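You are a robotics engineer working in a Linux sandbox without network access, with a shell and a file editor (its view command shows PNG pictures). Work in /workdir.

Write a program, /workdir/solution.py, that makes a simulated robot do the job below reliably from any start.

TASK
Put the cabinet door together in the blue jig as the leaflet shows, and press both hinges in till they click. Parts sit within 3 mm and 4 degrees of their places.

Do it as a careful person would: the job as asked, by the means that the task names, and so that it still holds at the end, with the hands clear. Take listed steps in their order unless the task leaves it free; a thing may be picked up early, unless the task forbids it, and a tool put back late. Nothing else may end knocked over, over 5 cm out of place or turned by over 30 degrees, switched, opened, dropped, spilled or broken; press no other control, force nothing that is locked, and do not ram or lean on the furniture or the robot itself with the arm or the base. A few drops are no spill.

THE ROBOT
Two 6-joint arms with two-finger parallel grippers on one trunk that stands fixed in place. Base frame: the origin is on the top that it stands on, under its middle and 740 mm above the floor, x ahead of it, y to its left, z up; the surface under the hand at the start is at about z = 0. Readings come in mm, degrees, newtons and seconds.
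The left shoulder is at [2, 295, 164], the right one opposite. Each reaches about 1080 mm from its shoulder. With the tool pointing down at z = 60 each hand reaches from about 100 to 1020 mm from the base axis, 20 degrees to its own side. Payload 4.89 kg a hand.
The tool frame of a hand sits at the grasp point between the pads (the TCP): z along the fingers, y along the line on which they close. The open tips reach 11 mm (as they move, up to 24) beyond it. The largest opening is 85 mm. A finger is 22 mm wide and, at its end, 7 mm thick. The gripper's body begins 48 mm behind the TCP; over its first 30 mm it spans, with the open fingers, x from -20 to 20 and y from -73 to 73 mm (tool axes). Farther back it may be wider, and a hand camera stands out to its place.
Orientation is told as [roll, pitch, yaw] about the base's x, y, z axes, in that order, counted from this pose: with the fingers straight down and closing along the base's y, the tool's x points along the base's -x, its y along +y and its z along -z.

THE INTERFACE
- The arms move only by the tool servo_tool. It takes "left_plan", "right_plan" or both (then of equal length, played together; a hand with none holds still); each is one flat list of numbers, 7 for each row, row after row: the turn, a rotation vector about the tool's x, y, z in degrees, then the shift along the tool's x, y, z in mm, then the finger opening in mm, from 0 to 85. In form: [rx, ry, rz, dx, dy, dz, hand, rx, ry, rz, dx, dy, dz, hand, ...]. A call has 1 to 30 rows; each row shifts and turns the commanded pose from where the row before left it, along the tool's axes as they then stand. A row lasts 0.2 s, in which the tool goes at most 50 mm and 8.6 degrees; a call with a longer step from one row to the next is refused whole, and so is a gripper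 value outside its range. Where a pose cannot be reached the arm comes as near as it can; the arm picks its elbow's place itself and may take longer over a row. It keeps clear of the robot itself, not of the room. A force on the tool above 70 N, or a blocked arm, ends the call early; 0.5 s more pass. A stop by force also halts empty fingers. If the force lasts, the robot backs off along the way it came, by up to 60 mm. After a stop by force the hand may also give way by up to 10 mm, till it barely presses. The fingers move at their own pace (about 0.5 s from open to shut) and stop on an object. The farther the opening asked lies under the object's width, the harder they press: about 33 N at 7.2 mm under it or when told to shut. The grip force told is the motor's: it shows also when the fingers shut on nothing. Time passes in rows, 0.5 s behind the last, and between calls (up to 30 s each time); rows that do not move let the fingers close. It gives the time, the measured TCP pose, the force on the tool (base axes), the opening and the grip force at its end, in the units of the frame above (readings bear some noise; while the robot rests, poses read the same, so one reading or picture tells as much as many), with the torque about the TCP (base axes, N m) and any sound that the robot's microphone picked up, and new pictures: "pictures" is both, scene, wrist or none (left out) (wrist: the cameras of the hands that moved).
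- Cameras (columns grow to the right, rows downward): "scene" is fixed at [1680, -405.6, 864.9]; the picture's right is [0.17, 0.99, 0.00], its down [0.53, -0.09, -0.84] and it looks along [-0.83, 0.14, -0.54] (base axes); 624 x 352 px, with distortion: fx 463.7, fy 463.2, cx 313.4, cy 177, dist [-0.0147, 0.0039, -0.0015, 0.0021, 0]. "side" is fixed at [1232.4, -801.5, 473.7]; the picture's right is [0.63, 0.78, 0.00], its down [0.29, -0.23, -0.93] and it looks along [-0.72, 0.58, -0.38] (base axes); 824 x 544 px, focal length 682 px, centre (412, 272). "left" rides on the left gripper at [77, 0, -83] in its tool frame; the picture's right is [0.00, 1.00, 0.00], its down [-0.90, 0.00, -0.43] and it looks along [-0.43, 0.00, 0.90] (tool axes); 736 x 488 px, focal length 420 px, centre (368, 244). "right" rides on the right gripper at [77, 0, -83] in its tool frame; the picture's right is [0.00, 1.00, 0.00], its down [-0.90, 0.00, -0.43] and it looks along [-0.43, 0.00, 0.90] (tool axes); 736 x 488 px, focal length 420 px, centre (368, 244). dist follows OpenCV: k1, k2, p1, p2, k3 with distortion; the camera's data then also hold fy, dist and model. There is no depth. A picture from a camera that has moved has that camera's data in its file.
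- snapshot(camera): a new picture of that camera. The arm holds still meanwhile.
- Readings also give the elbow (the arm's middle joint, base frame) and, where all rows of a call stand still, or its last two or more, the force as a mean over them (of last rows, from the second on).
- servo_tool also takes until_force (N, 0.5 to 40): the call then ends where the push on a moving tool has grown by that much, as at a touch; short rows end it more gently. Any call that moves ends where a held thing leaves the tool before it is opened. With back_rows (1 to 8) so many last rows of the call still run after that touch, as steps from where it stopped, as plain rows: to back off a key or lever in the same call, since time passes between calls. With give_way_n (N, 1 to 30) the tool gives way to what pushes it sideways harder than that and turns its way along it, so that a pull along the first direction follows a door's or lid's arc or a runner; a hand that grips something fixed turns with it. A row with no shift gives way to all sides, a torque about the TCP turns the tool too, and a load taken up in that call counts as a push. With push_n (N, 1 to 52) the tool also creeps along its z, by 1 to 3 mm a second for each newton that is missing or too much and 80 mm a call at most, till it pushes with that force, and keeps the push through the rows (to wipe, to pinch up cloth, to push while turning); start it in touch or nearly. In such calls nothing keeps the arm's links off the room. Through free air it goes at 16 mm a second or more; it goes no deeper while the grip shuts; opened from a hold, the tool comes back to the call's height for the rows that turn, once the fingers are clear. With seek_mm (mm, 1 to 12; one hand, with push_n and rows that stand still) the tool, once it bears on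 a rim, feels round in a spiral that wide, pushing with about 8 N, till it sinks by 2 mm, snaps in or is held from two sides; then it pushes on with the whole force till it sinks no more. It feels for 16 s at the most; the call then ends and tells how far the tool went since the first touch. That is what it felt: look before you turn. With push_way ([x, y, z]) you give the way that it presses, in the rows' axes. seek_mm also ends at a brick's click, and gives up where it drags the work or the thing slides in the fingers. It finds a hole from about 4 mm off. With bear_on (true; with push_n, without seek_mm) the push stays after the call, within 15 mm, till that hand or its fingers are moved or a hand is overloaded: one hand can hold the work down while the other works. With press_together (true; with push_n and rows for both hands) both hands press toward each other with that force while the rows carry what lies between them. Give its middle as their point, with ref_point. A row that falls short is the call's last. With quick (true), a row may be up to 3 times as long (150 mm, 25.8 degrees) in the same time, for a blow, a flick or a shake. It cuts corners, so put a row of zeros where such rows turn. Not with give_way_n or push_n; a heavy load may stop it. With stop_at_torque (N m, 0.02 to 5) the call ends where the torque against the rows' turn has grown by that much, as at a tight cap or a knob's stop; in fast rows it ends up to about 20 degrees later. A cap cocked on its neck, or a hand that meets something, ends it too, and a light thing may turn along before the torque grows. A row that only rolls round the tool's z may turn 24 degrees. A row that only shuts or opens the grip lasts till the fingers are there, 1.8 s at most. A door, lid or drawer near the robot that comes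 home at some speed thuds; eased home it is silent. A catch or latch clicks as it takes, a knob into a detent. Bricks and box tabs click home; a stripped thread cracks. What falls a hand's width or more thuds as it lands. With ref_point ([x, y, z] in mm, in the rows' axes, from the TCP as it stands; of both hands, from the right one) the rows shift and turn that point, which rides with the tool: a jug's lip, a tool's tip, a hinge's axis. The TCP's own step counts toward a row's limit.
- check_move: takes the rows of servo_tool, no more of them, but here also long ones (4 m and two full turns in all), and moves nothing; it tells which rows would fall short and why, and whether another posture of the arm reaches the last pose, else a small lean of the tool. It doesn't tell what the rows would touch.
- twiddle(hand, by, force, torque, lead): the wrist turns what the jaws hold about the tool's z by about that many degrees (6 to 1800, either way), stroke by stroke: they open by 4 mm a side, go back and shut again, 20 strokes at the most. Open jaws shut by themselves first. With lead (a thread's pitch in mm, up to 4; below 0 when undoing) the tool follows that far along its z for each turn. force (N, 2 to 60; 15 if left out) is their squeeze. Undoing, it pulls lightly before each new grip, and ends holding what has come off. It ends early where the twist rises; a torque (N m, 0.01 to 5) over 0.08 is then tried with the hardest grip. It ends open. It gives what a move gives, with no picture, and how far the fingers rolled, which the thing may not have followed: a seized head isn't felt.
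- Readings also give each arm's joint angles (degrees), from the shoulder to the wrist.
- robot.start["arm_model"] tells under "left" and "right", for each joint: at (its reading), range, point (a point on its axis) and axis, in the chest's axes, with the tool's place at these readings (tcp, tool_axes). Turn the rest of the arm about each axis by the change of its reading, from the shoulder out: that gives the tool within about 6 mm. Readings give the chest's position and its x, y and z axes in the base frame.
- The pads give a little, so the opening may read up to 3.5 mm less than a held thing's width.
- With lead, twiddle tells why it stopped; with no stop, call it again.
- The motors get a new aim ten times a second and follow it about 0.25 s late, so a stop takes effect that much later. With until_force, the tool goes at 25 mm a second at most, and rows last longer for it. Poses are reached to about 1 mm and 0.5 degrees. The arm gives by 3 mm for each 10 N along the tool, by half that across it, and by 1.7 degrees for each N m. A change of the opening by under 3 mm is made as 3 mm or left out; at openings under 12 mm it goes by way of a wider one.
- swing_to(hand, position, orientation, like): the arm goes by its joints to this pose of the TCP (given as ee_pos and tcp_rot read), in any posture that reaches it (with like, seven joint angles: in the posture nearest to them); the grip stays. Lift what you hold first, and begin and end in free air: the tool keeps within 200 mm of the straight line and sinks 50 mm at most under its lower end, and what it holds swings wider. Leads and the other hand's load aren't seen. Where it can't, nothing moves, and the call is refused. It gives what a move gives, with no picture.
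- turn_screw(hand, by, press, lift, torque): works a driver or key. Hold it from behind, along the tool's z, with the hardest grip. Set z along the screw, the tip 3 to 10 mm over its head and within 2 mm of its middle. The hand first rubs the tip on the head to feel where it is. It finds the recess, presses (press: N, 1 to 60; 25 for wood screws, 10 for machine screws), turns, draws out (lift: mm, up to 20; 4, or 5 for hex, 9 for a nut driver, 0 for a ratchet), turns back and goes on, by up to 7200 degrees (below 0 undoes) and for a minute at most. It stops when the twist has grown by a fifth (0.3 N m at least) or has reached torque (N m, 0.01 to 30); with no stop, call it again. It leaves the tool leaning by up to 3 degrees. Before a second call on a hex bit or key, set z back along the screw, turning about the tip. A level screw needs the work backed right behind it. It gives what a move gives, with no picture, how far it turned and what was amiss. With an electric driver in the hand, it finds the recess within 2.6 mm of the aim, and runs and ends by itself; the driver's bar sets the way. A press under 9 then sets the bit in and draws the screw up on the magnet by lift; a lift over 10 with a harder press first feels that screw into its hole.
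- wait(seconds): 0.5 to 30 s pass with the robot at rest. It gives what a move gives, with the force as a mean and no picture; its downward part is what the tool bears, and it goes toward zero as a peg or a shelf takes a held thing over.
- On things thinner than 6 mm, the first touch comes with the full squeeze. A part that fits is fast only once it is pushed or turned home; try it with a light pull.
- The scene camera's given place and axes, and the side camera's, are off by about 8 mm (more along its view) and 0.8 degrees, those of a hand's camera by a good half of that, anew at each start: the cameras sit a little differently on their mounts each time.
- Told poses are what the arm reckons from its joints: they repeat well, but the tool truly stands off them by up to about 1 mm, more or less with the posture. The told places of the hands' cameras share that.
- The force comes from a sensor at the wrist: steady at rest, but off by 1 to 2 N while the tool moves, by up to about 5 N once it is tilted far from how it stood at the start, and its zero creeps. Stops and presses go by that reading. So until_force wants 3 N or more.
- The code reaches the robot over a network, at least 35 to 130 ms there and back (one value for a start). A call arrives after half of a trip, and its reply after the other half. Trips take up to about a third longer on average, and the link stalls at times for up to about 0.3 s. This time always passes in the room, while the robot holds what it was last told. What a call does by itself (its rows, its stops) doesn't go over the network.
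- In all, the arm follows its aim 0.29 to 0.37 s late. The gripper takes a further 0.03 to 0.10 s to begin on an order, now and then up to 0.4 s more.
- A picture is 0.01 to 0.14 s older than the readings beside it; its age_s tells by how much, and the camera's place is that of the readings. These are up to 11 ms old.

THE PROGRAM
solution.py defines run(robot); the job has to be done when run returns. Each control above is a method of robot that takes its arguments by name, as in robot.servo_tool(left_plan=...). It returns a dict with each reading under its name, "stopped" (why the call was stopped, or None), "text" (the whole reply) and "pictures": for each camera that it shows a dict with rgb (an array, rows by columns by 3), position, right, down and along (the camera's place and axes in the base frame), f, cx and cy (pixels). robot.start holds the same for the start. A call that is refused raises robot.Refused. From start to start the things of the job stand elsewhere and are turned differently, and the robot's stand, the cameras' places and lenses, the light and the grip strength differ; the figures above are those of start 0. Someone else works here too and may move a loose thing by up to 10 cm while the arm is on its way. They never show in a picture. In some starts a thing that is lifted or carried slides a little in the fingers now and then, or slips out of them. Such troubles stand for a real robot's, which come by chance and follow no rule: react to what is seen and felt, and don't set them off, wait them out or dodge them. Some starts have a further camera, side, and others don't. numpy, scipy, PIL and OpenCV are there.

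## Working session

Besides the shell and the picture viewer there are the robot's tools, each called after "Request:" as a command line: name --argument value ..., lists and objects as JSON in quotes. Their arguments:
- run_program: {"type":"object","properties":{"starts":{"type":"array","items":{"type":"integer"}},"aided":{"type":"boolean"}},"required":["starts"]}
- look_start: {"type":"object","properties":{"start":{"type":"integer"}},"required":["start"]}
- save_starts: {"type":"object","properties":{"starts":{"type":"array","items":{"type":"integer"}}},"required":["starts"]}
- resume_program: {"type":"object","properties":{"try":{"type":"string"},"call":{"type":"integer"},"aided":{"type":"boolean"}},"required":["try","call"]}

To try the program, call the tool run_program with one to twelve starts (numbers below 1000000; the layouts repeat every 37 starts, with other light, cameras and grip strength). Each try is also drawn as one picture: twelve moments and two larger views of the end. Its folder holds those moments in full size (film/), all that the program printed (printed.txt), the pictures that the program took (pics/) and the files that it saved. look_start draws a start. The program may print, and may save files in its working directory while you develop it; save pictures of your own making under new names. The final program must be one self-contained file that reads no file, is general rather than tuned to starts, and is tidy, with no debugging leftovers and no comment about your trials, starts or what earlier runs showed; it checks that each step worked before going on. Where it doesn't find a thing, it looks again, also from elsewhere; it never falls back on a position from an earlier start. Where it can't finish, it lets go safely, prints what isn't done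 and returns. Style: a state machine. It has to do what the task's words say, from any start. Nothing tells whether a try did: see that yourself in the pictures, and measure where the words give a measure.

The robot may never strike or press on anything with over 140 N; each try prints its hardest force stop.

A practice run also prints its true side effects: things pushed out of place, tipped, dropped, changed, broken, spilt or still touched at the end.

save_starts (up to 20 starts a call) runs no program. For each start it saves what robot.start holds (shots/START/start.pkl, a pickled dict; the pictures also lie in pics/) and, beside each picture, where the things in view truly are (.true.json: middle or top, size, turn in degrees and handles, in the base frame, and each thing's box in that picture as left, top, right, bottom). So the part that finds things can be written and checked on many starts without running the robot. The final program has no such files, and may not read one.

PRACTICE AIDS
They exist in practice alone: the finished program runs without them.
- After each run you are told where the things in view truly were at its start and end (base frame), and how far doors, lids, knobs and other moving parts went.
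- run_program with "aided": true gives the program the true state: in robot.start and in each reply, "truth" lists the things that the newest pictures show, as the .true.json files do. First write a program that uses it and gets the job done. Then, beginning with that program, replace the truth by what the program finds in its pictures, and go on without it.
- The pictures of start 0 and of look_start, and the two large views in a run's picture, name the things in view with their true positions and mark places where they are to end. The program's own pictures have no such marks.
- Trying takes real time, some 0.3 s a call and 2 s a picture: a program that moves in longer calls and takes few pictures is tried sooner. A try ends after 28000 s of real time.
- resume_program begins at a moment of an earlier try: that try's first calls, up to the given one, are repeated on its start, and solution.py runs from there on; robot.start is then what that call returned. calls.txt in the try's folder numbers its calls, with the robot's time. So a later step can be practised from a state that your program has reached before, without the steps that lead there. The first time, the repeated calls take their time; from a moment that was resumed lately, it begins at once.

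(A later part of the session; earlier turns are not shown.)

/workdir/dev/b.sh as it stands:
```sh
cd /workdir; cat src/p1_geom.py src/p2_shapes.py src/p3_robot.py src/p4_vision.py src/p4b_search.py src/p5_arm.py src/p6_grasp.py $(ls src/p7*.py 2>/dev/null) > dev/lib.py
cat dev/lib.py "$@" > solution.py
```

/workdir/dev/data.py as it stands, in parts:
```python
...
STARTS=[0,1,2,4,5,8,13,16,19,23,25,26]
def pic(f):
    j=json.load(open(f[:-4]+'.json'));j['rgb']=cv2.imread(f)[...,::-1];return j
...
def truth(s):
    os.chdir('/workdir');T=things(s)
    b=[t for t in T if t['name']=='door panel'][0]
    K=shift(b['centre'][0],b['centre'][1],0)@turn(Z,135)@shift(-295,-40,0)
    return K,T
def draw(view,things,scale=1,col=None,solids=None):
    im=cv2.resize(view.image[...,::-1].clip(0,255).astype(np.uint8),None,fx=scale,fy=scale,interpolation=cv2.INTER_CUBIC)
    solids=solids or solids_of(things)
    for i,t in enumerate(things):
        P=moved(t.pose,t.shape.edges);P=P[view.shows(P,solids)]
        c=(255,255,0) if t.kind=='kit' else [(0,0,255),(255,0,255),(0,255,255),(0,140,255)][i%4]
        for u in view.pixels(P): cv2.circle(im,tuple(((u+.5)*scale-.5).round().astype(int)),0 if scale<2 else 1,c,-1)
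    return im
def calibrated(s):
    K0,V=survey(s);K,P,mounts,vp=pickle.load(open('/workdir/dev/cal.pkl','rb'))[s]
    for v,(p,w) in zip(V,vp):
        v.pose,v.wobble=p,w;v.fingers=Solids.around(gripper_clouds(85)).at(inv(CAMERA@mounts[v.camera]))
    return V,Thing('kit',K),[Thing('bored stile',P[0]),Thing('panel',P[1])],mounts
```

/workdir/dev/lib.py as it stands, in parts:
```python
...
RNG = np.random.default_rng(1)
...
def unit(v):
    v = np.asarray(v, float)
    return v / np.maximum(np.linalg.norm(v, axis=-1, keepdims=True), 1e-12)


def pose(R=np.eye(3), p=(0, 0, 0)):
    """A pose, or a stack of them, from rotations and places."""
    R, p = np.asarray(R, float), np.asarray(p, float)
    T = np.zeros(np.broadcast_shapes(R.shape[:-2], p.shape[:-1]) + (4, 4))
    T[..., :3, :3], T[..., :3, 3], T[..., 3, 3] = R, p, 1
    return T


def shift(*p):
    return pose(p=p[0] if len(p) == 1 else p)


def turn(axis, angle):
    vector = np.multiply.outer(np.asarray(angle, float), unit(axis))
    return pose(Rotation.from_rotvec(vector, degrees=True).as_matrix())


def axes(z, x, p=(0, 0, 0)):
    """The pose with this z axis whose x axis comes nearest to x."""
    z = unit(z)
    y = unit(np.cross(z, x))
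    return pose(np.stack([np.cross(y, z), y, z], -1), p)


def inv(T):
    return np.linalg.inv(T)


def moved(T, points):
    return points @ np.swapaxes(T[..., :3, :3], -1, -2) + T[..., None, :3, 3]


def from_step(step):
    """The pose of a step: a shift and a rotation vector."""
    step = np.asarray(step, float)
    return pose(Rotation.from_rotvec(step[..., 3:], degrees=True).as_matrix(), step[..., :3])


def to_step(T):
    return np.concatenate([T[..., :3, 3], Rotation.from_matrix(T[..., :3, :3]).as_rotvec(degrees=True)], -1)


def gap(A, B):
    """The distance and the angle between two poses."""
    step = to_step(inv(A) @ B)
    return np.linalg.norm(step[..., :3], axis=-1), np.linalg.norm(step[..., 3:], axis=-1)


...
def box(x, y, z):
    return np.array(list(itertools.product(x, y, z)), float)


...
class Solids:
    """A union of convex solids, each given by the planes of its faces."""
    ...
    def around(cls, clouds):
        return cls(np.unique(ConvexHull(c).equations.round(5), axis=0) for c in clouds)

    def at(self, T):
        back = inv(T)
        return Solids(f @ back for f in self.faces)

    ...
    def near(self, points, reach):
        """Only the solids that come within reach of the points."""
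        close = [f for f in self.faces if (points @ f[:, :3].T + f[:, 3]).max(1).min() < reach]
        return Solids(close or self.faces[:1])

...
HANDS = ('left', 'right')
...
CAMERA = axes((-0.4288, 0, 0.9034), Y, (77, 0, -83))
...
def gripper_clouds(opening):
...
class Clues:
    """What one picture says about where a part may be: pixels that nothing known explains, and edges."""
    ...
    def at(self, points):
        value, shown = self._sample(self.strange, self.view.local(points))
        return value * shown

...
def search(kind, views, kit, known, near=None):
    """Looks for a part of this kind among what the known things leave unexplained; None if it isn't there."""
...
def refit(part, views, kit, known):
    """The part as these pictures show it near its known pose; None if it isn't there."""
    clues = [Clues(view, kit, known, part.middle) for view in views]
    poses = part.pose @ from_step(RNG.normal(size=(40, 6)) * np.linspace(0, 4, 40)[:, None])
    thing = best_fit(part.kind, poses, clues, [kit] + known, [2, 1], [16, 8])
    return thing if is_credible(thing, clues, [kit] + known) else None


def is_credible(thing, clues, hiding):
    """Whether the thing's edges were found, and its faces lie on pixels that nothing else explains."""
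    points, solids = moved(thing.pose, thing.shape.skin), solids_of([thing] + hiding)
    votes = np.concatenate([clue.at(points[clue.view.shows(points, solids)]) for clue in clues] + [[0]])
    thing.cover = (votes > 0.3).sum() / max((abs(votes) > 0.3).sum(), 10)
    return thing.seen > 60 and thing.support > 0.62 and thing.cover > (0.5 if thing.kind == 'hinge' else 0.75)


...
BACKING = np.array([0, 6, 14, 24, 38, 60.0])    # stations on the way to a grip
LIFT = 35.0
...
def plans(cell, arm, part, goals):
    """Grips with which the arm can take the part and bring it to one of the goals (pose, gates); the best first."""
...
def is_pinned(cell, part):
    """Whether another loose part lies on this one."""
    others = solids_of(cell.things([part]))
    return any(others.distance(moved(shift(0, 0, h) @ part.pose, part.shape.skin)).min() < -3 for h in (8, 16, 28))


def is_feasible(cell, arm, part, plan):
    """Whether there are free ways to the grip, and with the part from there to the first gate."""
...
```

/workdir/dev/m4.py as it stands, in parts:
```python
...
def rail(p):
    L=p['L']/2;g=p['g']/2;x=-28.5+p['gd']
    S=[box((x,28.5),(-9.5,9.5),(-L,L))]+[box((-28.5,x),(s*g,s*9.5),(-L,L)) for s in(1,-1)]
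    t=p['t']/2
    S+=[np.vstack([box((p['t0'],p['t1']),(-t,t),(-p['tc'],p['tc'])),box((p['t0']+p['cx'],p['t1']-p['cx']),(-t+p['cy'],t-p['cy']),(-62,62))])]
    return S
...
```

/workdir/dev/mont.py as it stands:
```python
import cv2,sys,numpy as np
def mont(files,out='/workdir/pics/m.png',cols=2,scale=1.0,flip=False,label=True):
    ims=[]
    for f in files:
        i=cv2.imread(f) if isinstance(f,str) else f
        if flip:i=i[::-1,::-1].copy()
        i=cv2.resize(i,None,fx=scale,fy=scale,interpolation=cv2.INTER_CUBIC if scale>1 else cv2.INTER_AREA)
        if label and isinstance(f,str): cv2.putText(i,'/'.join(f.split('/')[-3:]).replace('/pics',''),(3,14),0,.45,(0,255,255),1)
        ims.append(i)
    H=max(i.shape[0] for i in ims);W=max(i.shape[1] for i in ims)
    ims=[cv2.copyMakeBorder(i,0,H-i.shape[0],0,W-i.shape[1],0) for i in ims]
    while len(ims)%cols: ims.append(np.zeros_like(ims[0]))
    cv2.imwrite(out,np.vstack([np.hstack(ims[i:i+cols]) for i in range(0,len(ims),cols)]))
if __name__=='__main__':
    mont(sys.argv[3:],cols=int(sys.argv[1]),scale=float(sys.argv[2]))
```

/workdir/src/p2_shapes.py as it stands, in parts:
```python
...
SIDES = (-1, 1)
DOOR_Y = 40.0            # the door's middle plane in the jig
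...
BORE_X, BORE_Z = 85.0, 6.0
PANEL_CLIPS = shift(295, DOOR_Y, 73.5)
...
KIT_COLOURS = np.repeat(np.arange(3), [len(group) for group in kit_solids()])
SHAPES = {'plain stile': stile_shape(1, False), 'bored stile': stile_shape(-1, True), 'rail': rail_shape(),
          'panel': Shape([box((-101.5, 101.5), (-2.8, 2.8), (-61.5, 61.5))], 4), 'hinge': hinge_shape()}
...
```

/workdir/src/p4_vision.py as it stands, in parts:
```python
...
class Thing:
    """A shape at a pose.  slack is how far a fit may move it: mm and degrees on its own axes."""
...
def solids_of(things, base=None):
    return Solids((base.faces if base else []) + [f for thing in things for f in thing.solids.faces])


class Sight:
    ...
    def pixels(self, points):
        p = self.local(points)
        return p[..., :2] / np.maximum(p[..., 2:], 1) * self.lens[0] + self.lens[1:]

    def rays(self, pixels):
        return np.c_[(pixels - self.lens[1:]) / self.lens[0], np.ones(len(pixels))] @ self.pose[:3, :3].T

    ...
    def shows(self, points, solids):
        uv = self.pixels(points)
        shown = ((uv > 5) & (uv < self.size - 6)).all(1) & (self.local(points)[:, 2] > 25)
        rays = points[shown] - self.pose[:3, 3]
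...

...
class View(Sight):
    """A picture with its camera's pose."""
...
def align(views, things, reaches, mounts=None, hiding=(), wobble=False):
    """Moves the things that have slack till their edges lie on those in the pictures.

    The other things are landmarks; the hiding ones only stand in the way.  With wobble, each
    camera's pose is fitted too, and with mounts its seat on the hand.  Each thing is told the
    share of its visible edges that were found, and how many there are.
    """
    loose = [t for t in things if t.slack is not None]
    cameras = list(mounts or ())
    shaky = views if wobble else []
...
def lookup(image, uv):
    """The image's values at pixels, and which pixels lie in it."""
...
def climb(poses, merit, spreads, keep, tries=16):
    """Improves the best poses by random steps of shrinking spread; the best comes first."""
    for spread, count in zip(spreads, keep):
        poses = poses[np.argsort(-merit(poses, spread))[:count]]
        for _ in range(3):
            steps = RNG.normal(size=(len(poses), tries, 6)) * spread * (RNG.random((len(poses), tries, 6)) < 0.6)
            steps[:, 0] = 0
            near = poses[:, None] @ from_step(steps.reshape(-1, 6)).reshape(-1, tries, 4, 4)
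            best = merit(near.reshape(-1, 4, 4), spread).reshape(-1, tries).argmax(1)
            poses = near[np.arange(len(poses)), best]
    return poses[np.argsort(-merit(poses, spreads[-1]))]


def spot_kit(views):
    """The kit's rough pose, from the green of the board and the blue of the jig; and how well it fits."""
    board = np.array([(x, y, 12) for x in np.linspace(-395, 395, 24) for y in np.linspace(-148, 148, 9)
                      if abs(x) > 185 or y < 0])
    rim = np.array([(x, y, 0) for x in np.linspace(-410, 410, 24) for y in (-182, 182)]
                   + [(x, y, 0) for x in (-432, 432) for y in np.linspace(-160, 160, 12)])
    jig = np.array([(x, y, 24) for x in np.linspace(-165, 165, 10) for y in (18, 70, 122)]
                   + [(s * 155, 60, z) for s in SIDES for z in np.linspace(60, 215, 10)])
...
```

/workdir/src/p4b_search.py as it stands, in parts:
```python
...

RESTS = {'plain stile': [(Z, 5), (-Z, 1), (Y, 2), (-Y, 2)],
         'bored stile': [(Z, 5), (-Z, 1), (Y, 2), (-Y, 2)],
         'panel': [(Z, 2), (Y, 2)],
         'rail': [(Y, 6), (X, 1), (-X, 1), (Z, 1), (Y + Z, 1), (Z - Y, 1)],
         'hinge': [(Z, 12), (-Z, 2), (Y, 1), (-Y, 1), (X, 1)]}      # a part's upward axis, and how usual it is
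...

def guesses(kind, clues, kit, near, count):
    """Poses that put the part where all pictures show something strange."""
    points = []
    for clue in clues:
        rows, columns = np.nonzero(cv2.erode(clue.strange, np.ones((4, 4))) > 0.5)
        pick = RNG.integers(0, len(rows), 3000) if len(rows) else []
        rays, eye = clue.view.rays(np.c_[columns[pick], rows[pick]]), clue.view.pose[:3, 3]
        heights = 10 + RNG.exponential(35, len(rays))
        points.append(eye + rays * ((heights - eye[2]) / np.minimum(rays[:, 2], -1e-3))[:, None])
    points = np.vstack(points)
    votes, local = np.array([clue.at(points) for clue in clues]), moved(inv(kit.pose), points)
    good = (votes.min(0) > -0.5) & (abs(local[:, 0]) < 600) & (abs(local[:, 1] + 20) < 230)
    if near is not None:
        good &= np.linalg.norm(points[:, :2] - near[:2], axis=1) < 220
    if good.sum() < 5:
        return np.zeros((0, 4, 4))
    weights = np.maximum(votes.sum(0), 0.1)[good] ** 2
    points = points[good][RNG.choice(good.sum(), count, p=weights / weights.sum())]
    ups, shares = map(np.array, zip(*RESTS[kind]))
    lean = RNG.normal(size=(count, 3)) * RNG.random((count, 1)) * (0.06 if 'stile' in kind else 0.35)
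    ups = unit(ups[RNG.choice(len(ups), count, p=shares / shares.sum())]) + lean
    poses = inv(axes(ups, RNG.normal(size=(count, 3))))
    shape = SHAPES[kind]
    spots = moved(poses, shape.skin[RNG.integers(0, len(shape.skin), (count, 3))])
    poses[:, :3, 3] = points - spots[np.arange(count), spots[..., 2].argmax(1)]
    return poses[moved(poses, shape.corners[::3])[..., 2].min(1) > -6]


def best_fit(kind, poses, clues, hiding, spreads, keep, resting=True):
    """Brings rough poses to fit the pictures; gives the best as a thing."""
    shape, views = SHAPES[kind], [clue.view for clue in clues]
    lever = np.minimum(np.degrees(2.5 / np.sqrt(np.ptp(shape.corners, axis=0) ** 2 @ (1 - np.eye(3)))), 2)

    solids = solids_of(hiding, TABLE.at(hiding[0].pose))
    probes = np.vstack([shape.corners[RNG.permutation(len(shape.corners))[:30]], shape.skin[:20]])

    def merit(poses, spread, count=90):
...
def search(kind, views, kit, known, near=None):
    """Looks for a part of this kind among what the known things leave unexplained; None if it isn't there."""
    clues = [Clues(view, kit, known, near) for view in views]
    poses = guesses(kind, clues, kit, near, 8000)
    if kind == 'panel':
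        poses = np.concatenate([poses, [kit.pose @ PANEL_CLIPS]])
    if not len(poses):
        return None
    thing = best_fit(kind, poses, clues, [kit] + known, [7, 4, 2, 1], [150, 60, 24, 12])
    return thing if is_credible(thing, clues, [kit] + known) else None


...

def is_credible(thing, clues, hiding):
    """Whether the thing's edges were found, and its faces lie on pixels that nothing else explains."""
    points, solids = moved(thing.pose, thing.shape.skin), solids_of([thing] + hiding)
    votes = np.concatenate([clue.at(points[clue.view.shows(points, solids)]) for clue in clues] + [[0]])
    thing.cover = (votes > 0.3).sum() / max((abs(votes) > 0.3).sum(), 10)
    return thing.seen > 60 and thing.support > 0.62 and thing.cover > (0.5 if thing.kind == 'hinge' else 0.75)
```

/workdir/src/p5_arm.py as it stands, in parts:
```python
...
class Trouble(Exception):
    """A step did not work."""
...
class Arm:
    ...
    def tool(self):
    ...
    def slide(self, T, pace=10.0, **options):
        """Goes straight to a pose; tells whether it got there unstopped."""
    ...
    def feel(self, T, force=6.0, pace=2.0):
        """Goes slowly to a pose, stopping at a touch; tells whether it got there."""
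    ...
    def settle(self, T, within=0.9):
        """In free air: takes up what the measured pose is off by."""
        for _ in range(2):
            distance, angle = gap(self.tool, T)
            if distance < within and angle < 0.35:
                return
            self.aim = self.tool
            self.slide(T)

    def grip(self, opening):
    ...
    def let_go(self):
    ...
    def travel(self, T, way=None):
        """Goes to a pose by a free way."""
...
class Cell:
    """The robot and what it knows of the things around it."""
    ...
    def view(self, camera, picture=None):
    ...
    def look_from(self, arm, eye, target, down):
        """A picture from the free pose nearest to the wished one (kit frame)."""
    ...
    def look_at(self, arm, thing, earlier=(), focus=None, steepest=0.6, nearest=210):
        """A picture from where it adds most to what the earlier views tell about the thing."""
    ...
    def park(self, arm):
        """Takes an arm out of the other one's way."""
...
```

```bash
cd /workdir && cat > src/p7_job.py <<'E'


# ---------------------------------------------------------------- the job

class Place:
    """Where a part belongs (kit frame), the gates (offsets) by which it gets there, and its way in."""

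    def __init__(self, kind, T, gates, mouth, way=-Z):
        self.kind, self.pose, self.gates, self.mouth, self.way = kind, T, np.array(gates, float), mouth, way
        self.part = None


ALIKE = {'plain stile': [turn(Z, 180)], 'bored stile': [], 'rail': [turn(X, 180)], 'hinge': [],
         'panel': [turn(axis, 180) for axis in (X, Y, Z)]}       # turns that leave a part just the same
SETTLED = np.array([1.0] * 3 + [0.6] * 3)
SURVEY = [('left', (450, -30, 400), (370, -30, 0), X), ('left', (190, -230, 400), (200, -70, 30), -Y),
          ('left', (340, -130, 430), (340, -100, 0), -Y), ('left', (330, 60, 400), (320, 30, 0), -Y),
          ('right', (-40, -70, 470), (-40, -70, 0), -Y), ('right', (-270, -90, 420), (-320, -110, 0), -Y),
          ('right', (-330, -90, 400), (-370, -50, 0), -X), ('right', (60, -40, 470), (30, -20, 0), X - Y)]


class Job:
    """The state machine: each state does one thing and names the next one."""

    def __init__(self, robot):
        self.cell = Cell(robot)
        self.worker, self.watcher = self.cell.arms['right'], self.cell.arms['left']
        self.lower = Place('plain stile', shift(0, DOOR_Y, 52.5), [(0, -24, 128), (0, -3, 107), (0, -0.5, 33)], 28)
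        self.rails = [Place('rail', shift(s * 121.6, DOOR_Y, 134) @ turn(Z, 90 - 90 * s),
                            [(-s * 14, -35, 36), (-s * 1.5, -0.3, 13)], 8.6) for s in SIDES]
        self.panel = Place('panel', shift(0, DOOR_Y, 133), [(0, -22, 150), (0, 0, 129)], 124)
        self.upper = Place('bored stile', shift(0, DOOR_Y, 215.5), [(0, -26, 36), (0, -0.5, 13)], 8.6)
        self.hinges = [Place('hinge', axes(-Y, Z, (s * BORE_X, DOOR_Y - 9.5, 215.5 + BORE_Z)),
                             [(0, -45, 0), (0, -15.5, 0)], 11.5, Y) for s in SIDES]
        self.leaflet = [[self.lower], self.rails, [self.panel], [self.upper], self.hinges]
        self.part = self.place = None
        self.troubles = 0

    def run(self):
        state = self.survey
        while state:
            note('STATE', state.__name__, self.cell.readings['time_s'])  #D
            try:
                state = state()
            except Trouble as trouble:
                print(trouble)
                self.troubles += 1
                state = self.recover if self.troubles < 4 else None

    # ---- what is known

    @property
    def places(self):
        return sum(self.leaflet, [])

    def loose(self, kind=None):
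        fitted = [place.part for place in self.places]
        return [p for p in self.cell.parts if p not in fitted and kind in (None, p.kind)]

    def goal(self, place):
        """The pose for a place, taking in how the parts stand that it joins."""
        kit = self.cell.kit.pose
        if place in self.hinges:
            return self.upper.part.pose @ inv(self.upper.pose) @ place.pose
        if place in self.rails:
            stile = inv(kit) @ self.lower.part.pose
            aside = stile[1, 3] + stile[1, 0] / stile[0, 0] * place.pose[0, 3] - DOOR_Y
            return kit @ shift(0, aside, 0) @ place.pose
        if place is self.lower:
            return kit @ place.pose
        left, right = (moved(inv(kit) @ rail.part.pose, np.array([[-19, 0, 57.0]]))[0] for rail in self.rails)
        middle, yaw = (left + right) / 2, np.degrees(np.arctan2(*(right - left)[1::-1]))
        return kit @ shift(middle[0] * (place is self.panel), middle[1], place.pose[2, 3]) @ turn(Z, yaw)

    def goals(self, place):
        gates = place.gates @ self.cell.kit.pose[:3, :3].T
        return [(self.goal(place) @ alike, gates) for alike in [np.eye(4)] + ALIKE[place.kind]]

    # ---- states

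    def survey(self):
        """Finds the kit, fits the cameras' seats to it, and finds all parts."""
        cell, kit = self.cell, self.cell.kit
        views = [cell.view(camera, picture) for camera, picture in cell.robot.start['pictures'].items() if camera != 'side']
        kit.pose, _ = spot_kit(views)
        cell.unknown = Solids.around([box((-520, 520), (-220, 170), (0, 150)),
                                      box((-200, 200), (0, 140), (0, 250))]).at(kit.pose)
        views = []
        for hand, *where in SURVEY:
            if hand == 'right':
                cell.park(self.watcher)
            views.append(cell.look_from(cell.arms[hand], *map(np.array, where)))
        views = [view for view in views if view]
        kit.pose, _ = spot_kit(views)
        kit.slack = np.array([30, 30, 2, 0.1, 0.1, 3])
        align(views, [kit], np.repeat([16, 12, 8, 6, 5, 3, 2], 3), cell.mounts, wobble=True)
        note('kit', to_step(kit.pose), kit.support, [to_step(m) for m in cell.mounts.values()])  #D
        for kind in ('panel', 'plain stile', 'plain stile', 'rail', 'rail', 'hinge', 'hinge'):
            part = search(kind, views, kit, cell.parts)
            if part is None:
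                raise Trouble(f'a {kind} is not found')
            cell.parts.append(part)
        self.tell_stiles_apart(views)
        align(views, [kit] + cell.parts, [3, 3, 3, 2, 2], cell.mounts, wobble=True)
        kit.slack, cell.unknown = None, None
        note('kit', to_step(kit.pose), kit.support, [to_step(m) for m in cell.mounts.values()])  #D
        [tell(cell, p) for p in cell.parts]  #D
        return self.choose

    def tell_stiles_apart(self, views):
        cell, best = self.cell, (0, None, None)
        for stile in self.loose('plain stile'):
            for axis in (X, Y):
                bored = Thing('bored stile', stile.pose @ turn(axis, 180), SETTLED / 10)
                align(views, [bored], [2], hiding=cell.things([stile]))
                gain = (bored.support - 0.6) * bored.seen - (stile.support - 0.6) * stile.seen
                note('bores', gain)  #D
                best = max(best, (gain, stile, bored), key=lambda entry: entry[0])
        if best[0] < 15:
            raise Trouble('the bores are not found')
        cell.parts[cell.parts.index(best[1])] = best[2]

    def choose(self):
        """Picks the next place by the leaflet, and the part for it."""
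        places = next(([p for p in step if not p.part] for step in self.leaflet if not all(p.part for p in step)), None)
        if not places:
            return self.check
        cell = self.cell
        cell.park(self.watcher)
        parts = self.loose(places[0].kind)
        merits = np.zeros((len(parts), len(places)))
        if len(parts) > 1:
            for (i, part), (k, place) in itertools.product(enumerate(parts), enumerate(places)):
                merits[i, k] = max([plan.merit for plan in plans(cell, self.worker, part, self.goals(place))] + [-5])
            merits = merits * 1.1 + merits[::-1, ::-1] - 50 * np.array([[is_pinned(cell, part)] for part in parts])
        i, k = np.unravel_index(merits.argmax(), merits.shape)
        self.part, self.place = parts[i], places[k]
        note('choose', self.part.kind, merits, self.place.pose[:3, 3])  #D
        return self.locate

    def locate(self):
        """Looks closely at the part from two sides."""
        cell, part = self.cell, self.part
        views = []
        for _ in range(2):
            views.append(cell.look_at(self.worker, part, views))
        known = cell.things([part])[1:]
        found = refit(part, views, cell.kit, known)
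        shot(cell, views, 'locate', found)  #D
        if not found:
            found = search(part.kind, views[-1:], cell.kit, known, part.middle)
            if not found:
                raise Trouble(f'the {part.kind} is not where it was')
            part.pose = found.pose
            return self.locate
        part.pose, self.views = found.pose, views
        tell(cell, found)  #D
        return self.take

    def is_still_there(self, part, view):
        """Whether a new picture shows the part where it is thought to be."""
        cell = self.cell
        seen = Thing(part.kind, part.pose, SETTLED * 1.5)
        others = cell.things([part])
        align([view], [seen], [8, 6, 4, 3, 3], hiding=others, wobble=True)
        credible = is_credible(seen, [Clues(view, cell.kit, others[1:], part.middle)], others)
        note('still', seen.support, seen.seen, seen.cover, to_step(inv(part.pose) @ seen.pose))  #D
        shot(cell, [view], 'still', seen)  #D
        return credible or seen.seen < 60

    def take(self):
        cell, arm, part = self.cell, self.worker, self.part
        options = plans(cell, arm, part, self.goals(self.place))
        plan = next((p for p in options[:25] if is_feasible(cell, arm, part, p)), None)
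        if plan is None:
            raise Trouble(f'no grip for the {part.kind} among {len(options)}')
        note('plan', len(options), plan.merit, plan.opening, plan.tool[:3, 3], plan.tool[:3, 2], plan.tool[:3, 0])  #D
        self.plan, tool = plan, part.pose @ plan.tool
        arm.grip(plan.opening)
        arm.travel(tool @ shift(0, 0, -BACKING[-1]))
        if not self.is_still_there(part, cell.view(arm.hand)):
            return self.locate
        arrived = arm.feel(tool, 8, 3)
        if not arrived or not self.is_still_there(part, cell.view(arm.hand)):
            note('not arrived', arm.stopped, to_step(inv(tool) @ arm.tool))  #D
            arm.slide(tool @ shift(0, 0, -BACKING[-1]))
            return self.locate
        arm.settle(tool)
        arm.grip(0)
        note('gripped', arm.opening, arm.force, to_step(inv(tool) @ arm.tool))  #D
        if abs(arm.opening + 1 - plan.grips.width) > 3:
            arm.grip(plan.opening)
            arm.slide(tool @ shift(0, 0, -BACKING[-1]))
            raise Trouble(f'the fingers did not close on the {part.kind}')
        arm.held, arm.grasp, arm.width = part, inv(arm.tool) @ part.pose, arm.opening
        if not arm.feel(shift(0, 0, LIFT) @ arm.aim, 20, 4):
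            raise Trouble(f'the {part.kind} does not come free')
        note('lifted', arm.opening, arm.force)  #D
        return self.carry

    def carry(self):
        goal, gates = self.plan.goal
        self.worker.travel(shift(gates[0]) @ goal @ inv(self.worker.grasp))
        self.alike = min([np.eye(4)] + ALIKE[self.part.kind], key=lambda A: gap(self.goal(self.place) @ A, goal)[1])
        return self.line_up

    def measure(self, count):
        """Measures the held part against the jig and the parts in it, from the hand and from aside."""
        cell, arm, part = self.cell, self.worker, self.part
        way = inv(part.pose)[:3, :3] @ cell.kit.pose[:3, :3] @ self.place.way
        ahead = part.shape.corners @ way
        focus = part.shape.corners[ahead > ahead.max() - 10]
        views = []
        for _ in range(count):
            views.append(cell.look_at(self.watcher, part, views, focus, 0.1, 200))
        views = [view for view in views if view] + [cell.view(arm.hand)]
        fitted = [place.part for place in self.places if place.part]
        part.slack = np.array([6, 6, 6, 1, 1, 1.0])
        part.slack[self.plan.grips.axis::3] = 1.5, 5
        for other_part in fitted:
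            other_part.slack = SETTLED
        before = part.pose  #D
        align(views, [part, cell.kit] + fitted, [9, 9, 7, 7, 5, 5, 4, 4, 3, 3, 2, 2], hiding=[p for p in self.loose() if p is not part], wobble=True)
        note('measured', to_step(inv(before) @ part.pose), 'sup', part.support, part.seen, [v.wobble for v in views])  #D
        shot(cell, views, 'measure', part)  #D
        arm.grasp = inv(arm.tool) @ part.pose

    def tool_at(self, gate):
        return shift(self.cell.kit.pose[:3, :3] @ gate) @ self.goal(self.place) @ self.alike @ inv(self.worker.grasp)

    def line_up(self):
        arm, gates = self.worker, self.place.gates
        for i, gate in enumerate(gates):
            if i and not arm.feel(self.tool_at(gate), 7, 3):
                note('stopped', arm.stopped, arm.force, self.off())  #D
                raise Trouble(f'the {self.part.kind} met something on its way')
            self.measure(2 if i == len(gates) - 1 else 1)
            arm.settle(self.tool_at(gate), 0.4)
            note('gate', i, self.off())  #D
        return self.insert

    def off(self):
        """How far the part is from its goal: a step in the kit's axes."""
        step = to_step(inv(self.goal(self.place) @ self.alike) @ self.part.pose).reshape(2, 3)
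        return (step @ (inv(self.cell.kit.pose) @ self.goal(self.place) @ self.alike)[:3, :3].T).ravel()

    def insert(self):
        cell, arm, place = self.cell, self.worker, self.place
        R = cell.kit.pose[:3, :3]
        arm.feel(self.tool_at(-place.way * (place.mouth + 1.5)))
        arm.settle(self.tool_at(-place.way * (place.mouth + 1.5)), 0.4)
        rest = arm.force
        note('mouth', self.off())  #D
        for force in (7, 12, 18, 24):
            arm.feel(shift(R @ place.way * (6 - self.off()[:3] @ place.way)) @ arm.aim, force, 1.5)
            note('push', force, self.off(), (arm.force - rest) @ R, arm.stopped, cell.readings.get('sound'), arm.opening)  #D
            note(cell.readings['text'][-300:]) if force == 24 else 0  #D
        self.measure(1)
        note('seated', self.off())  #D
        return self.release

    def release(self):
        arm = self.worker
        arm.let_go()
        self.place.part = self.part
        arm.feel(arm.aim @ shift(0, 0, -BACKING[-1]), 10, 5)
        self.part.slack = SETTLED
        views = [self.cell.view(hand) for hand in HANDS]
        align(views, [self.cell.kit] + [p.part for p in self.places if p.part], [5, 4, 3, 3, 2, 2], wobble=True)
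        note('released', self.off(), self.part.support)  #D
        shot(self.cell, views, 'released', self.part)  #D
        self.part.pose = self.part.pose @ inv(self.alike)
        return self.choose

    def recover(self):
        return None

    def check(self):
        self.cell.park(self.watcher)
        return None


def run(robot):
    Job(robot).run()
E
cat > dev/dbg.py <<'E'


import pickle
np.set_printoptions(precision=2, suppress=True, linewidth=200)
def note(*a):
    print(*[('%.2f' % x if isinstance(x, (float, np.floating)) else x) for x in a], flush=True)
def tell(cell, p):
    T = inv(cell.kit.pose) @ p.pose
    note('  ', p.kind, T[:3, 3].round(1), 'x', T[:3, 0], 'up', T[2, :3], 'sup', p.support, int(p.seen), 'cover', getattr(p, 'cover', 0))
SHOTS = [0]
def shot(cell, views, name, part=None):
    SHOTS[0] += 1
    things = [t for t in cell.things() if part is None or t.kind != part.kind or gap(t.pose, part.pose)[0] > 25] + ([part] if part else [])
    solids, ims = solids_of(things), []
    for v in views:
        im = np.ascontiguousarray(v.image[..., ::-1].clip(0, 255).astype(np.uint8))
        for t in things:
            P = moved(t.pose, t.shape.edges); P = P[v.shows(P, solids)]
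            for u in v.pixels(P):
                cv2.circle(im, tuple(u.round().astype(int)), 0, (0, 0, 255) if t is part else (255, 255, 0) if t.kind == 'kit' else (255, 0, 255), -1)
        ims.append(im)
    cv2.imwrite('d%02d_%s.jpg' % (SHOTS[0], name), np.hstack(ims), [1, 93])
    pickle.dump(([(v.camera, v.told, v.pose, v.wobble, v.fingers and v.fingers.faces, v.balls) for v in views], [(t.kind, t.pose) for t in cell.things()], part and (part.kind, part.pose)),
                open('d%02d_%s.pkl' % (SHOTS[0], name), 'wb'))
E
sh dev/b.sh dev/dbg.py; python3 -c "import solution"
```

```text
(no output)
```

Request:
run_program --starts '[1]'

```text
start 1: the program ran to its end; ended at 42 s after 19 calls; force stops 0; side effects: none; picture: runs/009_start1/film.png
truly, at the start (base frame, mm): plain stile middle [575.0, -146.0, 41.0], turned 135.0 degrees; tenoned rail middle [781.0, -418.0, 22.0], turned 23.0 degrees; tenoned rail middle [670.0, -366.0, 22.0], turned 139.0 degrees; door panel middle [297.0, -7.0, 74.0], turned 135.0 degrees; bored stile middle [622.0, -99.0, 41.0], turned -45.0 degrees; press-in hinge middle [404.0, 7.0, 29.0], turned 120.0 degrees; press-in hinge middle [421.0, 148.0, 22.0], turned -53.0 degrees; door leaflet middle [514.0, -565.0, 133.0], turned 129.0 degrees; door jig middle [484.0, -237.0, 119.0], turned 135.0 degrees; door kit board middle [534.0, -187.0, 17.0], turned 135.0 degrees
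truly, at the end (base frame, mm): plain stile middle [575.0, -146.0, 41.0], turned 135.0 degrees; tenoned rail middle [781.0, -418.0, 22.0], turned 23.0 degrees; tenoned rail middle [670.0, -366.0, 22.0], turned 139.0 degrees; door panel middle [297.0, -7.0, 74.0], turned 135.0 degrees; bored stile middle [622.0, -99.0, 41.0], turned -45.0 degrees; press-in hinge middle [404.0, 7.0, 29.0], turned 120.0 degrees; press-in hinge middle [421.0, 148.0, 22.0], turned -53.0 degrees; door jig middle [484.0, -237.0, 119.0], turned 135.0 degrees; door kit board middle [534.0, -187.0, 17.0], turned 135.0 degrees
STATE survey 0.00
kit [ 532.94 -186.92    0.31   -0.     -0.04  135.04] 0.87 [array([-0.46, -1.99, -0.11, -0.19, -0.16, -0.31]), array([ 4.25,  2.64, -3.27,  0.17, -0.1 , -0.18])]
a plain stile is not found
STATE recover 42.10
```

```bash
cd /workdir && cat >> dev/data.py <<'E'
def load_shot(f):
    """views, things, part of a dumped shot"""
    d=os.path.dirname(f);V,T,P=pickle.load(open(f,'rb'));js={g:json.load(open(g[:-4]+'.json')) for g in sorted(glob.glob(d+'/pics/*.png'))}
    out=[]
    for c,told,p,w,fi,b in V:
        m=[g for g,j in js.items() if g.endswith(c+'.png') and np.linalg.norm(np.array(j['position'])-told[:3,3])<.12]
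        v=View(pic(m[0]),c,np.eye(4),fi and Solids(fi),b);v.pose,v.wobble=p,w;v.files=m;out.append(v)
    return out,[Thing(*t) for t in T],P and Thing(*P)
import builtins
def note(*a):
    print(*[('%.2f' % x if isinstance(x, (float, np.floating)) else x) for x in a], flush=True)
S.note=note;S.shot=lambda *a:0;S.tell=lambda *a:0
E
cd dev; cat > c7.py <<'E'
from data import *
fingers=Solids.around(gripper_clouds(85)).at(inv(CAMERA))
V=[View(pic(f),f.split('_')[-1][:-4],np.eye(4),fingers) for f in sorted(glob.glob('/workdir/runs/009_start1/pics/*.png')) if '/000_' not in f]
kit=Thing('kit',spot_kit(V)[0],np.array([30,30,2,.1,.1,3.]));mounts={h:np.eye(4) for h in HANDS}
align(V,[kit],np.repeat([16, 12, 8, 6, 5, 3, 2], 3),mounts,wobble=True)
old=S.is_credible
def cred(t,c,h):
    r=old(t,c,h);note(t.kind,(inv(kit.pose)@t.pose)[:3,3],t.pose[2,:3],t.support,t.seen,t.cover,t.merit,r);return True
S.is_credible=cred
parts=[]
for k in ('panel','plain stile','plain stile'): parts.append(search(k,V,kit,parts))
mont([draw(v,parts,solids=solids_of([kit]+parts)) for v in V],cols=4,scale=.62)
E
python3 c7.py
```

```text
panel [295.22  40.07  74.49] [0. 0. 1.] 0.95 888.12 0.91 2.33 True
plain stile [ -0.08 -57.9   40.24] [-0.    0.01  1.  ] 0.98 1365.30 0.98 2.55 True
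plain stile [  -0.03 -124.59   40.66] [-0. -0. -1.] 0.95 953.32 0.83 1.83 True
```

View /workdir/pics/m.png

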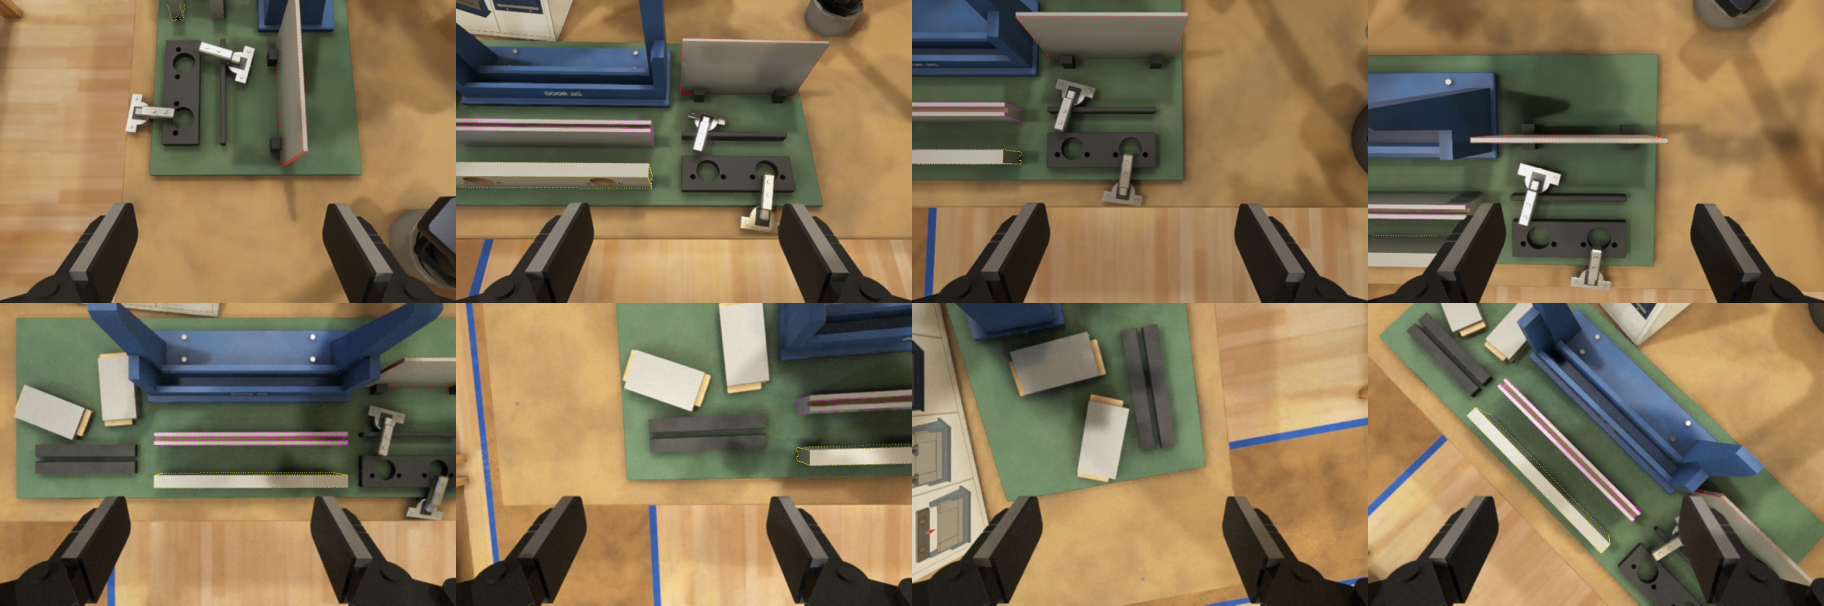

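```bash
cd /workdir && python3 - <<'E'
p='src/p4b_search.py';s=open(p).read()
a=s.index('def guesses');b=s.index('def best_fit')
s=s[:a]+'''def guesses(kind, clue, count):
    """Resting poses that put the part on strange pixels, along the edges there; and the points at those pixels."""
    shape, view = SHAPES[kind], clue.view
    rows, columns = np.nonzero(cv2.erode(clue.strange, np.ones((4, 4))) > 0.5)
    if not len(rows):
        return np.zeros((0, 4, 4)), np.zeros((0, 3))
    pixels = np.c_[columns, rows][RNG.integers(0, len(rows), count)]
    grain = lookup(clue.grain(3), pixels)[0]
    angle = np.arctan2(grain[:, 1], grain[:, 0]) / 2
    drop, aside = (view.rays(uv) for uv in (pixels, pixels + np.c_[np.cos(angle), np.sin(angle)]))
    drop, aside = (rays / np.minimum(rays[:, 2:], -1e-3) for rays in (drop, aside))
    yaw = np.degrees(np.arctan2(*(aside - drop).T[1::-1])) + 90 * RNG.integers(0, 4, count)
    wild = RNG.random((count, 1)) ** 2 * (0.25 if 'stile' in kind else 1)
    ups, shares = map(np.array, zip(*RESTS[kind]))
    ups = ups[RNG.choice(len(ups), count, p=shares / shares.sum())]
    lean = from_step(RNG.normal(size=(count, 6)) * wild * [0, 0, 0, 22, 22, 25])
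    poses = turn(Z, yaw) @ lean @ inv(axes(ups, np.where(ups[:, :1] == 0, X, Y)))
    floor = RNG.choice([0, 12, 12, 12], count) + RNG.exponential(12, count) * (RNG.random(count) < 0.4)
    poses[:, 2, 3] = floor - moved(poses, shape.corners[::3])[..., 2].min(1)
    spots = moved(poses, shape.skin[RNG.integers(0, len(shape.skin), (count, 3))])
    spots = spots[np.arange(count), spots[..., 2].argmax(1)]
    points = view.pose[:3, 3] + drop * (spots[:, 2:] - view.pose[2, 3])
    return shift(points - spots) @ poses, points


'''+s[b:]
s=s.replace("""    poses = guesses(kind, clues, kit, near, 8000)
    if kind == 'panel':
        poses = np.concatenate([poses, [kit.pose @ PANEL_CLIPS]])
    if not len(poses):
        return None
    thing = best_fit(kind, poses, clues, [kit] + known, [7, 4, 2, 1], [150, 60, 24, 12])
    return thing if is_credible(thing, clues, [kit] + known) else None
""","""    for _ in range(3):
        poses, points = map(np.concatenate, zip(*(guesses(kind, clue, 32000 // len(clues)) for clue in clues)))
        votes, local = np.array([clue.at(points) for clue in clues]), moved(inv(kit.pose), points)
        good = (abs(local[:, 0]) < 620) & (abs(local[:, 1] + 30) < 250)
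        if near is not None:
            good &= np.linalg.norm(points[:, :2] - near[:2], axis=1) < 280
        liking = votes.sum(0) + 2 * np.minimum(votes, 0).sum(0) + RNG.normal(size=len(points)) * 1.5
        poses = poses[good][np.argsort(-liking[good])[:8000]]
        if kind == 'panel':
            poses = np.concatenate([poses, [kit.pose @ PANEL_CLIPS]])
        if len(poses):
            thing = best_fit(kind, poses, clues, [kit] + known, [7, 4, 2, 1], [120, 50, 20, 10])
            if is_credible(thing, clues, [kit] + known):
                return thing
    return None
""")
a=s.index('def is_credible')
s=s[:a]+'''def is_credible(thing, clues, hiding):
    """Whether the thing's edges were found, and its faces lie on pixels that nothing else explains."""
    points, normals = moved(thing.pose, thing.shape.skin), thing.shape.normals @ thing.pose[:3, :3].T
    solids, votes = solids_of([thing] + hiding), []
    for clue in clues:
        facing = (normals * unit(clue.view.pose[:3, 3] - points)).sum(1)
        votes.append(clue.at(points) * clue.view.shows(points, solids) * facing ** 2)
    thing.cover = np.maximum(votes, 0).sum() / max(np.abs(votes).sum(), 2)
    return thing.seen > 60 and thing.support > 0.62 and thing.cover > (0.5 if thing.kind == 'hinge' else 0.72)
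'''
s=s.replace("RESTS = {'plain stile': [(Z, 5), (-Z, 1), (Y, 2), (-Y, 2)],\n         'bored stile': [(Z, 5), (-Z, 1), (Y, 2), (-Y, 2)],","RESTS = {'plain stile': [(Z, 2), (-Z, 2), (Y, 1), (-Y, 1)],\n         'bored stile': [(Z, 2), (-Z, 2), (Y, 1), (-Y, 1)],")
open(p,'w').write(s)
p='src/p7_job.py';s=open(p).read()
s=s.replace("""        for kind in ('panel', 'plain""","""        shot(cell, views, 'survey')  #D
        for kind in ('panel', 'plain""")
open(p,'w').write(s)
E
sh dev/b.sh dev/dbg.py; cd dev; cat > c5.py <<'E'
from data import *
NAME={'plain stile':'stile','rail':'tenoned rail','hinge':'press-in hinge','panel':'panel'}
for s in ([int(a) for a in sys.argv[1:]] or STARTS):
    V,kit,parts,mounts=calibrated(s);K,T=truth(s);parts=[];line=''
    for kind in ['panel','plain stile','plain stile','rail','rail','hinge','hinge']:
        t0=time.time();b=search(kind,V,kit,parts)
        if not b: line+=' NONE |';continue
        c=moved(K@inv(kit.pose)@b.pose,np.array([[23,0,3.] if kind=='hinge' else [0,0,0]]))[0]
        tr=min([t for t in T if NAME[kind] in t['name']],key=lambda t:np.linalg.norm(c-t['centre']))
        line+=' %.1f s%.2f c%.2f %.0fs |'%(np.linalg.norm(c-tr['centre']),b.support,b.cover,time.time()-t0)
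        parts.append(b)
    print(s,line,flush=True)
E
export OMP_NUM_THREADS=1 OPENBLAS_NUM_THREADS=1; (python3 c5.py 0 1 2 4 5 8 & python3 c5.py 13 16 19 23 25 26; wait)
```

```text
13  0.2 s0.92 c0.95 6s | 0.7 s0.97 c0.99 6s | 0.3 s0.94 c0.96 6s | 1.1 s0.83 c1.00 6s | 1.2 s0.83 c1.00 5s | 1.3 s0.92 c0.96 5s | 1.2 s0.92 c0.98 5s |
0  0.7 s0.84 c0.91 5s | 1.2 s0.95 c0.99 6s | 0.6 s0.90 c0.98 5s | 0.9 s0.91 c1.00 5s | 0.8 s0.92 c1.00 6s | 0.9 s0.88 c0.94 5s | NONE |
16  0.1 s0.93 c0.97 6s | 1.0 s0.96 c1.00 7s | 0.2 s0.93 c0.97 6s | 0.7 s0.96 c1.00 5s | 0.8 s0.90 c1.00 6s | 1.3 s0.91 c0.96 5s | 0.8 s0.88 c0.96 5s |
1  0.5 s0.89 c0.96 6s | 0.7 s0.96 c1.00 6s | 0.3 s0.94 c0.97 6s | 1.1 s0.90 c1.00 6s | 0.7 s0.89 c1.00 4s | 1.2 s0.87 c0.98 5s | 0.6 s0.83 c0.94 4s |
19  0.3 s0.95 c0.94 5s | 0.4 s0.96 c1.00 6s | 0.7 s0.96 c0.97 7s | 0.6 s0.89 c1.00 5s | 1.0 s0.89 c1.00 6s | 2.1 s0.89 c0.96 5s | 0.9 s0.87 c0.99 5s |
2  0.5 s0.89 c0.97 5s | 0.9 s0.98 c1.00 7s | 0.3 s0.94 c0.98 6s | 0.7 s0.97 c0.98 5s | 1.1 s0.92 c0.96 5s | 1.2 s0.93 c0.95 5s | 1.2 s0.88 c0.93 4s |
23  0.3 s0.97 c0.95 5s | 0.5 s0.95 c0.99 7s | 0.3 s0.94 c0.98 9s | 1.4 s0.96 c1.00 6s | 1.8 s0.92 c1.00 6s | 1.3 s0.89 c0.95 6s | 0.8 s0.94 c0.99 5s |
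4  0.4 s0.96 c0.97 5s | 0.8 s0.93 c1.00 9s | 0.3 s0.93 c0.99 7s | 1.0 s0.91 c1.00 6s | 1.0 s0.98 c1.00 6s | 1.3 s0.89 c0.96 6s | 0.8 s0.86 c0.98 7s |
25  0.3 s0.89 c0.97 6s | 0.7 s0.93 c1.00 8s | 0.4 s0.91 c0.98 9s | 1.8 s0.74 c1.00 6s | 1.7 s0.99 c0.98 5s | 1.4 s0.90 c0.95 6s | 0.7 s0.91 c1.00 5s |
5  0.2 s0.96 c0.92 7s | 0.3 s0.92 c1.00 8s | 0.4 s0.95 c0.97 9s | 1.5 s0.97 c1.00 5s | 1.1 s0.92 c0.93 6s | 1.0 s0.87 c0.95 7s | 1.6 s0.96 c0.99 5s |
26  0.2 s0.97 c0.93 7s | 0.8 s0.93 c0.99 8s | 0.3 s0.93 c0.96 7s | 0.8 s0.89 c1.00 5s | 0.9 s0.97 c1.00 5s | 1.3 s0.85 c0.98 6s | 1.0 s0.82 c0.98 5s |
8  0.5 s0.97 c0.96 6s | 0.2 s0.93 c0.98 8s | 19.6 s0.82 c0.90 5s | 1.1 s0.93 c0.97 5s | 1.0 s0.84 c1.00 5s | 1.3 s0.87 c0.95 5s | 1.1 s0.82 c0.95 4s |
```

Request:
run_program --starts '[1]'

```text
start 1: the program ran to its end; ended at 317 s after 127 calls; force stops 0; side effects: none; picture: runs/010_start1/film.png
truly, at the start (base frame, mm): plain stile middle [575.0, -146.0, 41.0], turned 135.0 degrees; tenoned rail middle [781.0, -418.0, 22.0], turned 23.0 degrees; tenoned rail middle [670.0, -366.0, 22.0], turned 139.0 degrees; door panel middle [297.0, -7.0, 74.0], turned 135.0 degrees; bored stile middle [622.0, -99.0, 41.0], turned -45.0 degrees; press-in hinge middle [404.0, 7.0, 29.0], turned 120.0 degrees; press-in hinge middle [421.0, 148.0, 22.0], turned -53.0 degrees; door leaflet middle [514.0, -565.0, 133.0], turned 129.0 degrees; door jig middle [484.0, -237.0, 119.0], turned 135.0 degrees; door kit board middle [534.0, -187.0, 17.0], turned 135.0 degrees
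truly, at the end (base frame, mm): plain stile middle [506.0, -215.0, 53.0], turned -45.0 degrees; tenoned rail middle [420.0, -129.0, 134.0], turned -45.0 degrees; tenoned rail middle [670.0, -366.0, 22.0], turned 139.0 degrees; door panel middle [297.0, -7.0, 74.0], turned 135.0 degrees; bored stile middle [622.0, -99.0, 41.0], turned -45.0 degrees; press-in hinge middle [404.0, 7.0, 29.0], turned 120.0 degrees; press-in hinge middle [421.0, 148.0, 22.0], turned -53.0 degrees; door leaflet middle [514.0, -565.0, 133.0], turned 129.0 degrees; door jig middle [485.0, -237.0, 119.0], turned 135.0 degrees; door kit board middle [534.0, -187.0, 17.0], turned 135.0 degrees
 take 211.00
plan 24 3.83 81.00 [  0.    11.98 -10.  ] [ 0. -1.  0.] [ 0. -0. -1.]
still 0.87 310.54 1.00 [-0.    0.28 -0.46  0.41  0.04 -0.19]
still 0.81 236.27 1.00 [ 0.18  0.3  -0.27  0.16  0.03  0.1 ]
gripped 56.90 [0.2 0.5 0. ] [0.07 0.12 0.64 0.18 0.03 0.37]
lifted 56.90 [ 0.7 -0.1 -0.5]
STATE carry 232.80
STATE line_up 243.50
measured [ 1.08 -0.77 -0.84  0.3  -0.13  0.4 ] sup 0.82 518.16 [array([ 0.2 , -0.22, -0.15,  0.02,  0.03,  0.01]), array([-0.18, -0.42,  0.17,  0.02, -0.01,  0.  ])]
gate 0 [-13.85 -34.26  35.78   0.29   0.21   0.29]
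measured [ 0.15 -0.07  0.04  0.12  0.01  0.13] sup 0.87 631.28 [array([ 0.07, -0.34,  0.16,  0.02,  0.01,  0.01]), array([-0.12, -0.2 , -0.03,  0.02, -0.01,  0.02]), array([-0.14, -0.34,  0.12,  0.01, -0.01, -0.  ])]
gate 1 [-2.02 -0.89 12.59 -0.33  0.31 -0.34]
STATE insert 269.20
mouth [ 0.15  0.1   9.68  0.03 -0.08  0.06]
push 7 [ 0.08 -0.09  0.3   0.11 -0.15  0.06] [0.   0.28 1.9 ] stopped in row 11 (right hand): the force on the tool changed by as much as was asked; the commanded pose now lies on the row's line, as far along as the tool got None 56.90
push 12 [ 0.2  -0.09  0.3   0.11 -0.14  0.16] [0.14 0.71 2.4 ] stopped in row 5 (right hand): the force on the tool changed by as much as was asked; the commanded pose now lies on the row's line, as far along as the tool got None 56.90
push 18 [ 0.2  -0.07  0.32  0.22 -0.15  0.16] [-0.14 -0.    2.5 ] stopped in row 5 (right hand): the force on the tool changed by as much as was asked; the commanded pose now lies on the row's line, as far along as the tool got None 56.90
push 24 [ 0.23 -0.04  0.16  0.41 -0.2   0.06] [-0.4  -1.29 21.7 ] None None 56.90
right_gripper_force: 25.6
right_joint angles: [30.6, 54.8, 0.0, 60.2, 25.0, 105.3, 0.1]
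right_elbow: [355.0, -236.9, 409.1]
right joints allow a turn about the tool's z of: [170.0, -170.0]
chest position: [0.1, 0.0, 163.9]
chest axes: [[1.0, 0.0, 0.0003], [0.0, 1.0, -0.0001], [-0.0003, 0.0001, 1.0]]
measured [ 0.17 -0.04 -0.05 -0.26 -0.09 -0.13] sup 0.85 381.63 [array([-0.11, -0.24,  0.1 ,  0.02, -0.01,  0.01]), array([-0.15, -0.36,  0.11,  0.01, -0.01, -0.01])]
seated [ 0.4  -0.17  0.21  0.15 -0.11  0.18]
STATE release 284.00
released [ 0.28  0.04  0.4   0.21 -0.1   0.22] 0.83
STATE choose 290.40
choose rail [[0.]] [-121.6   40.   134. ]
STATE locate 299.10
   rail [-223.4   29.9   22.3] x [-1.   -0.07 -0.  ] up [-0.  1.  0.] sup 0.87 644 cover 1.00
STATE take 316.90
no grip for the rail among 0
STATE recover 316.90
```

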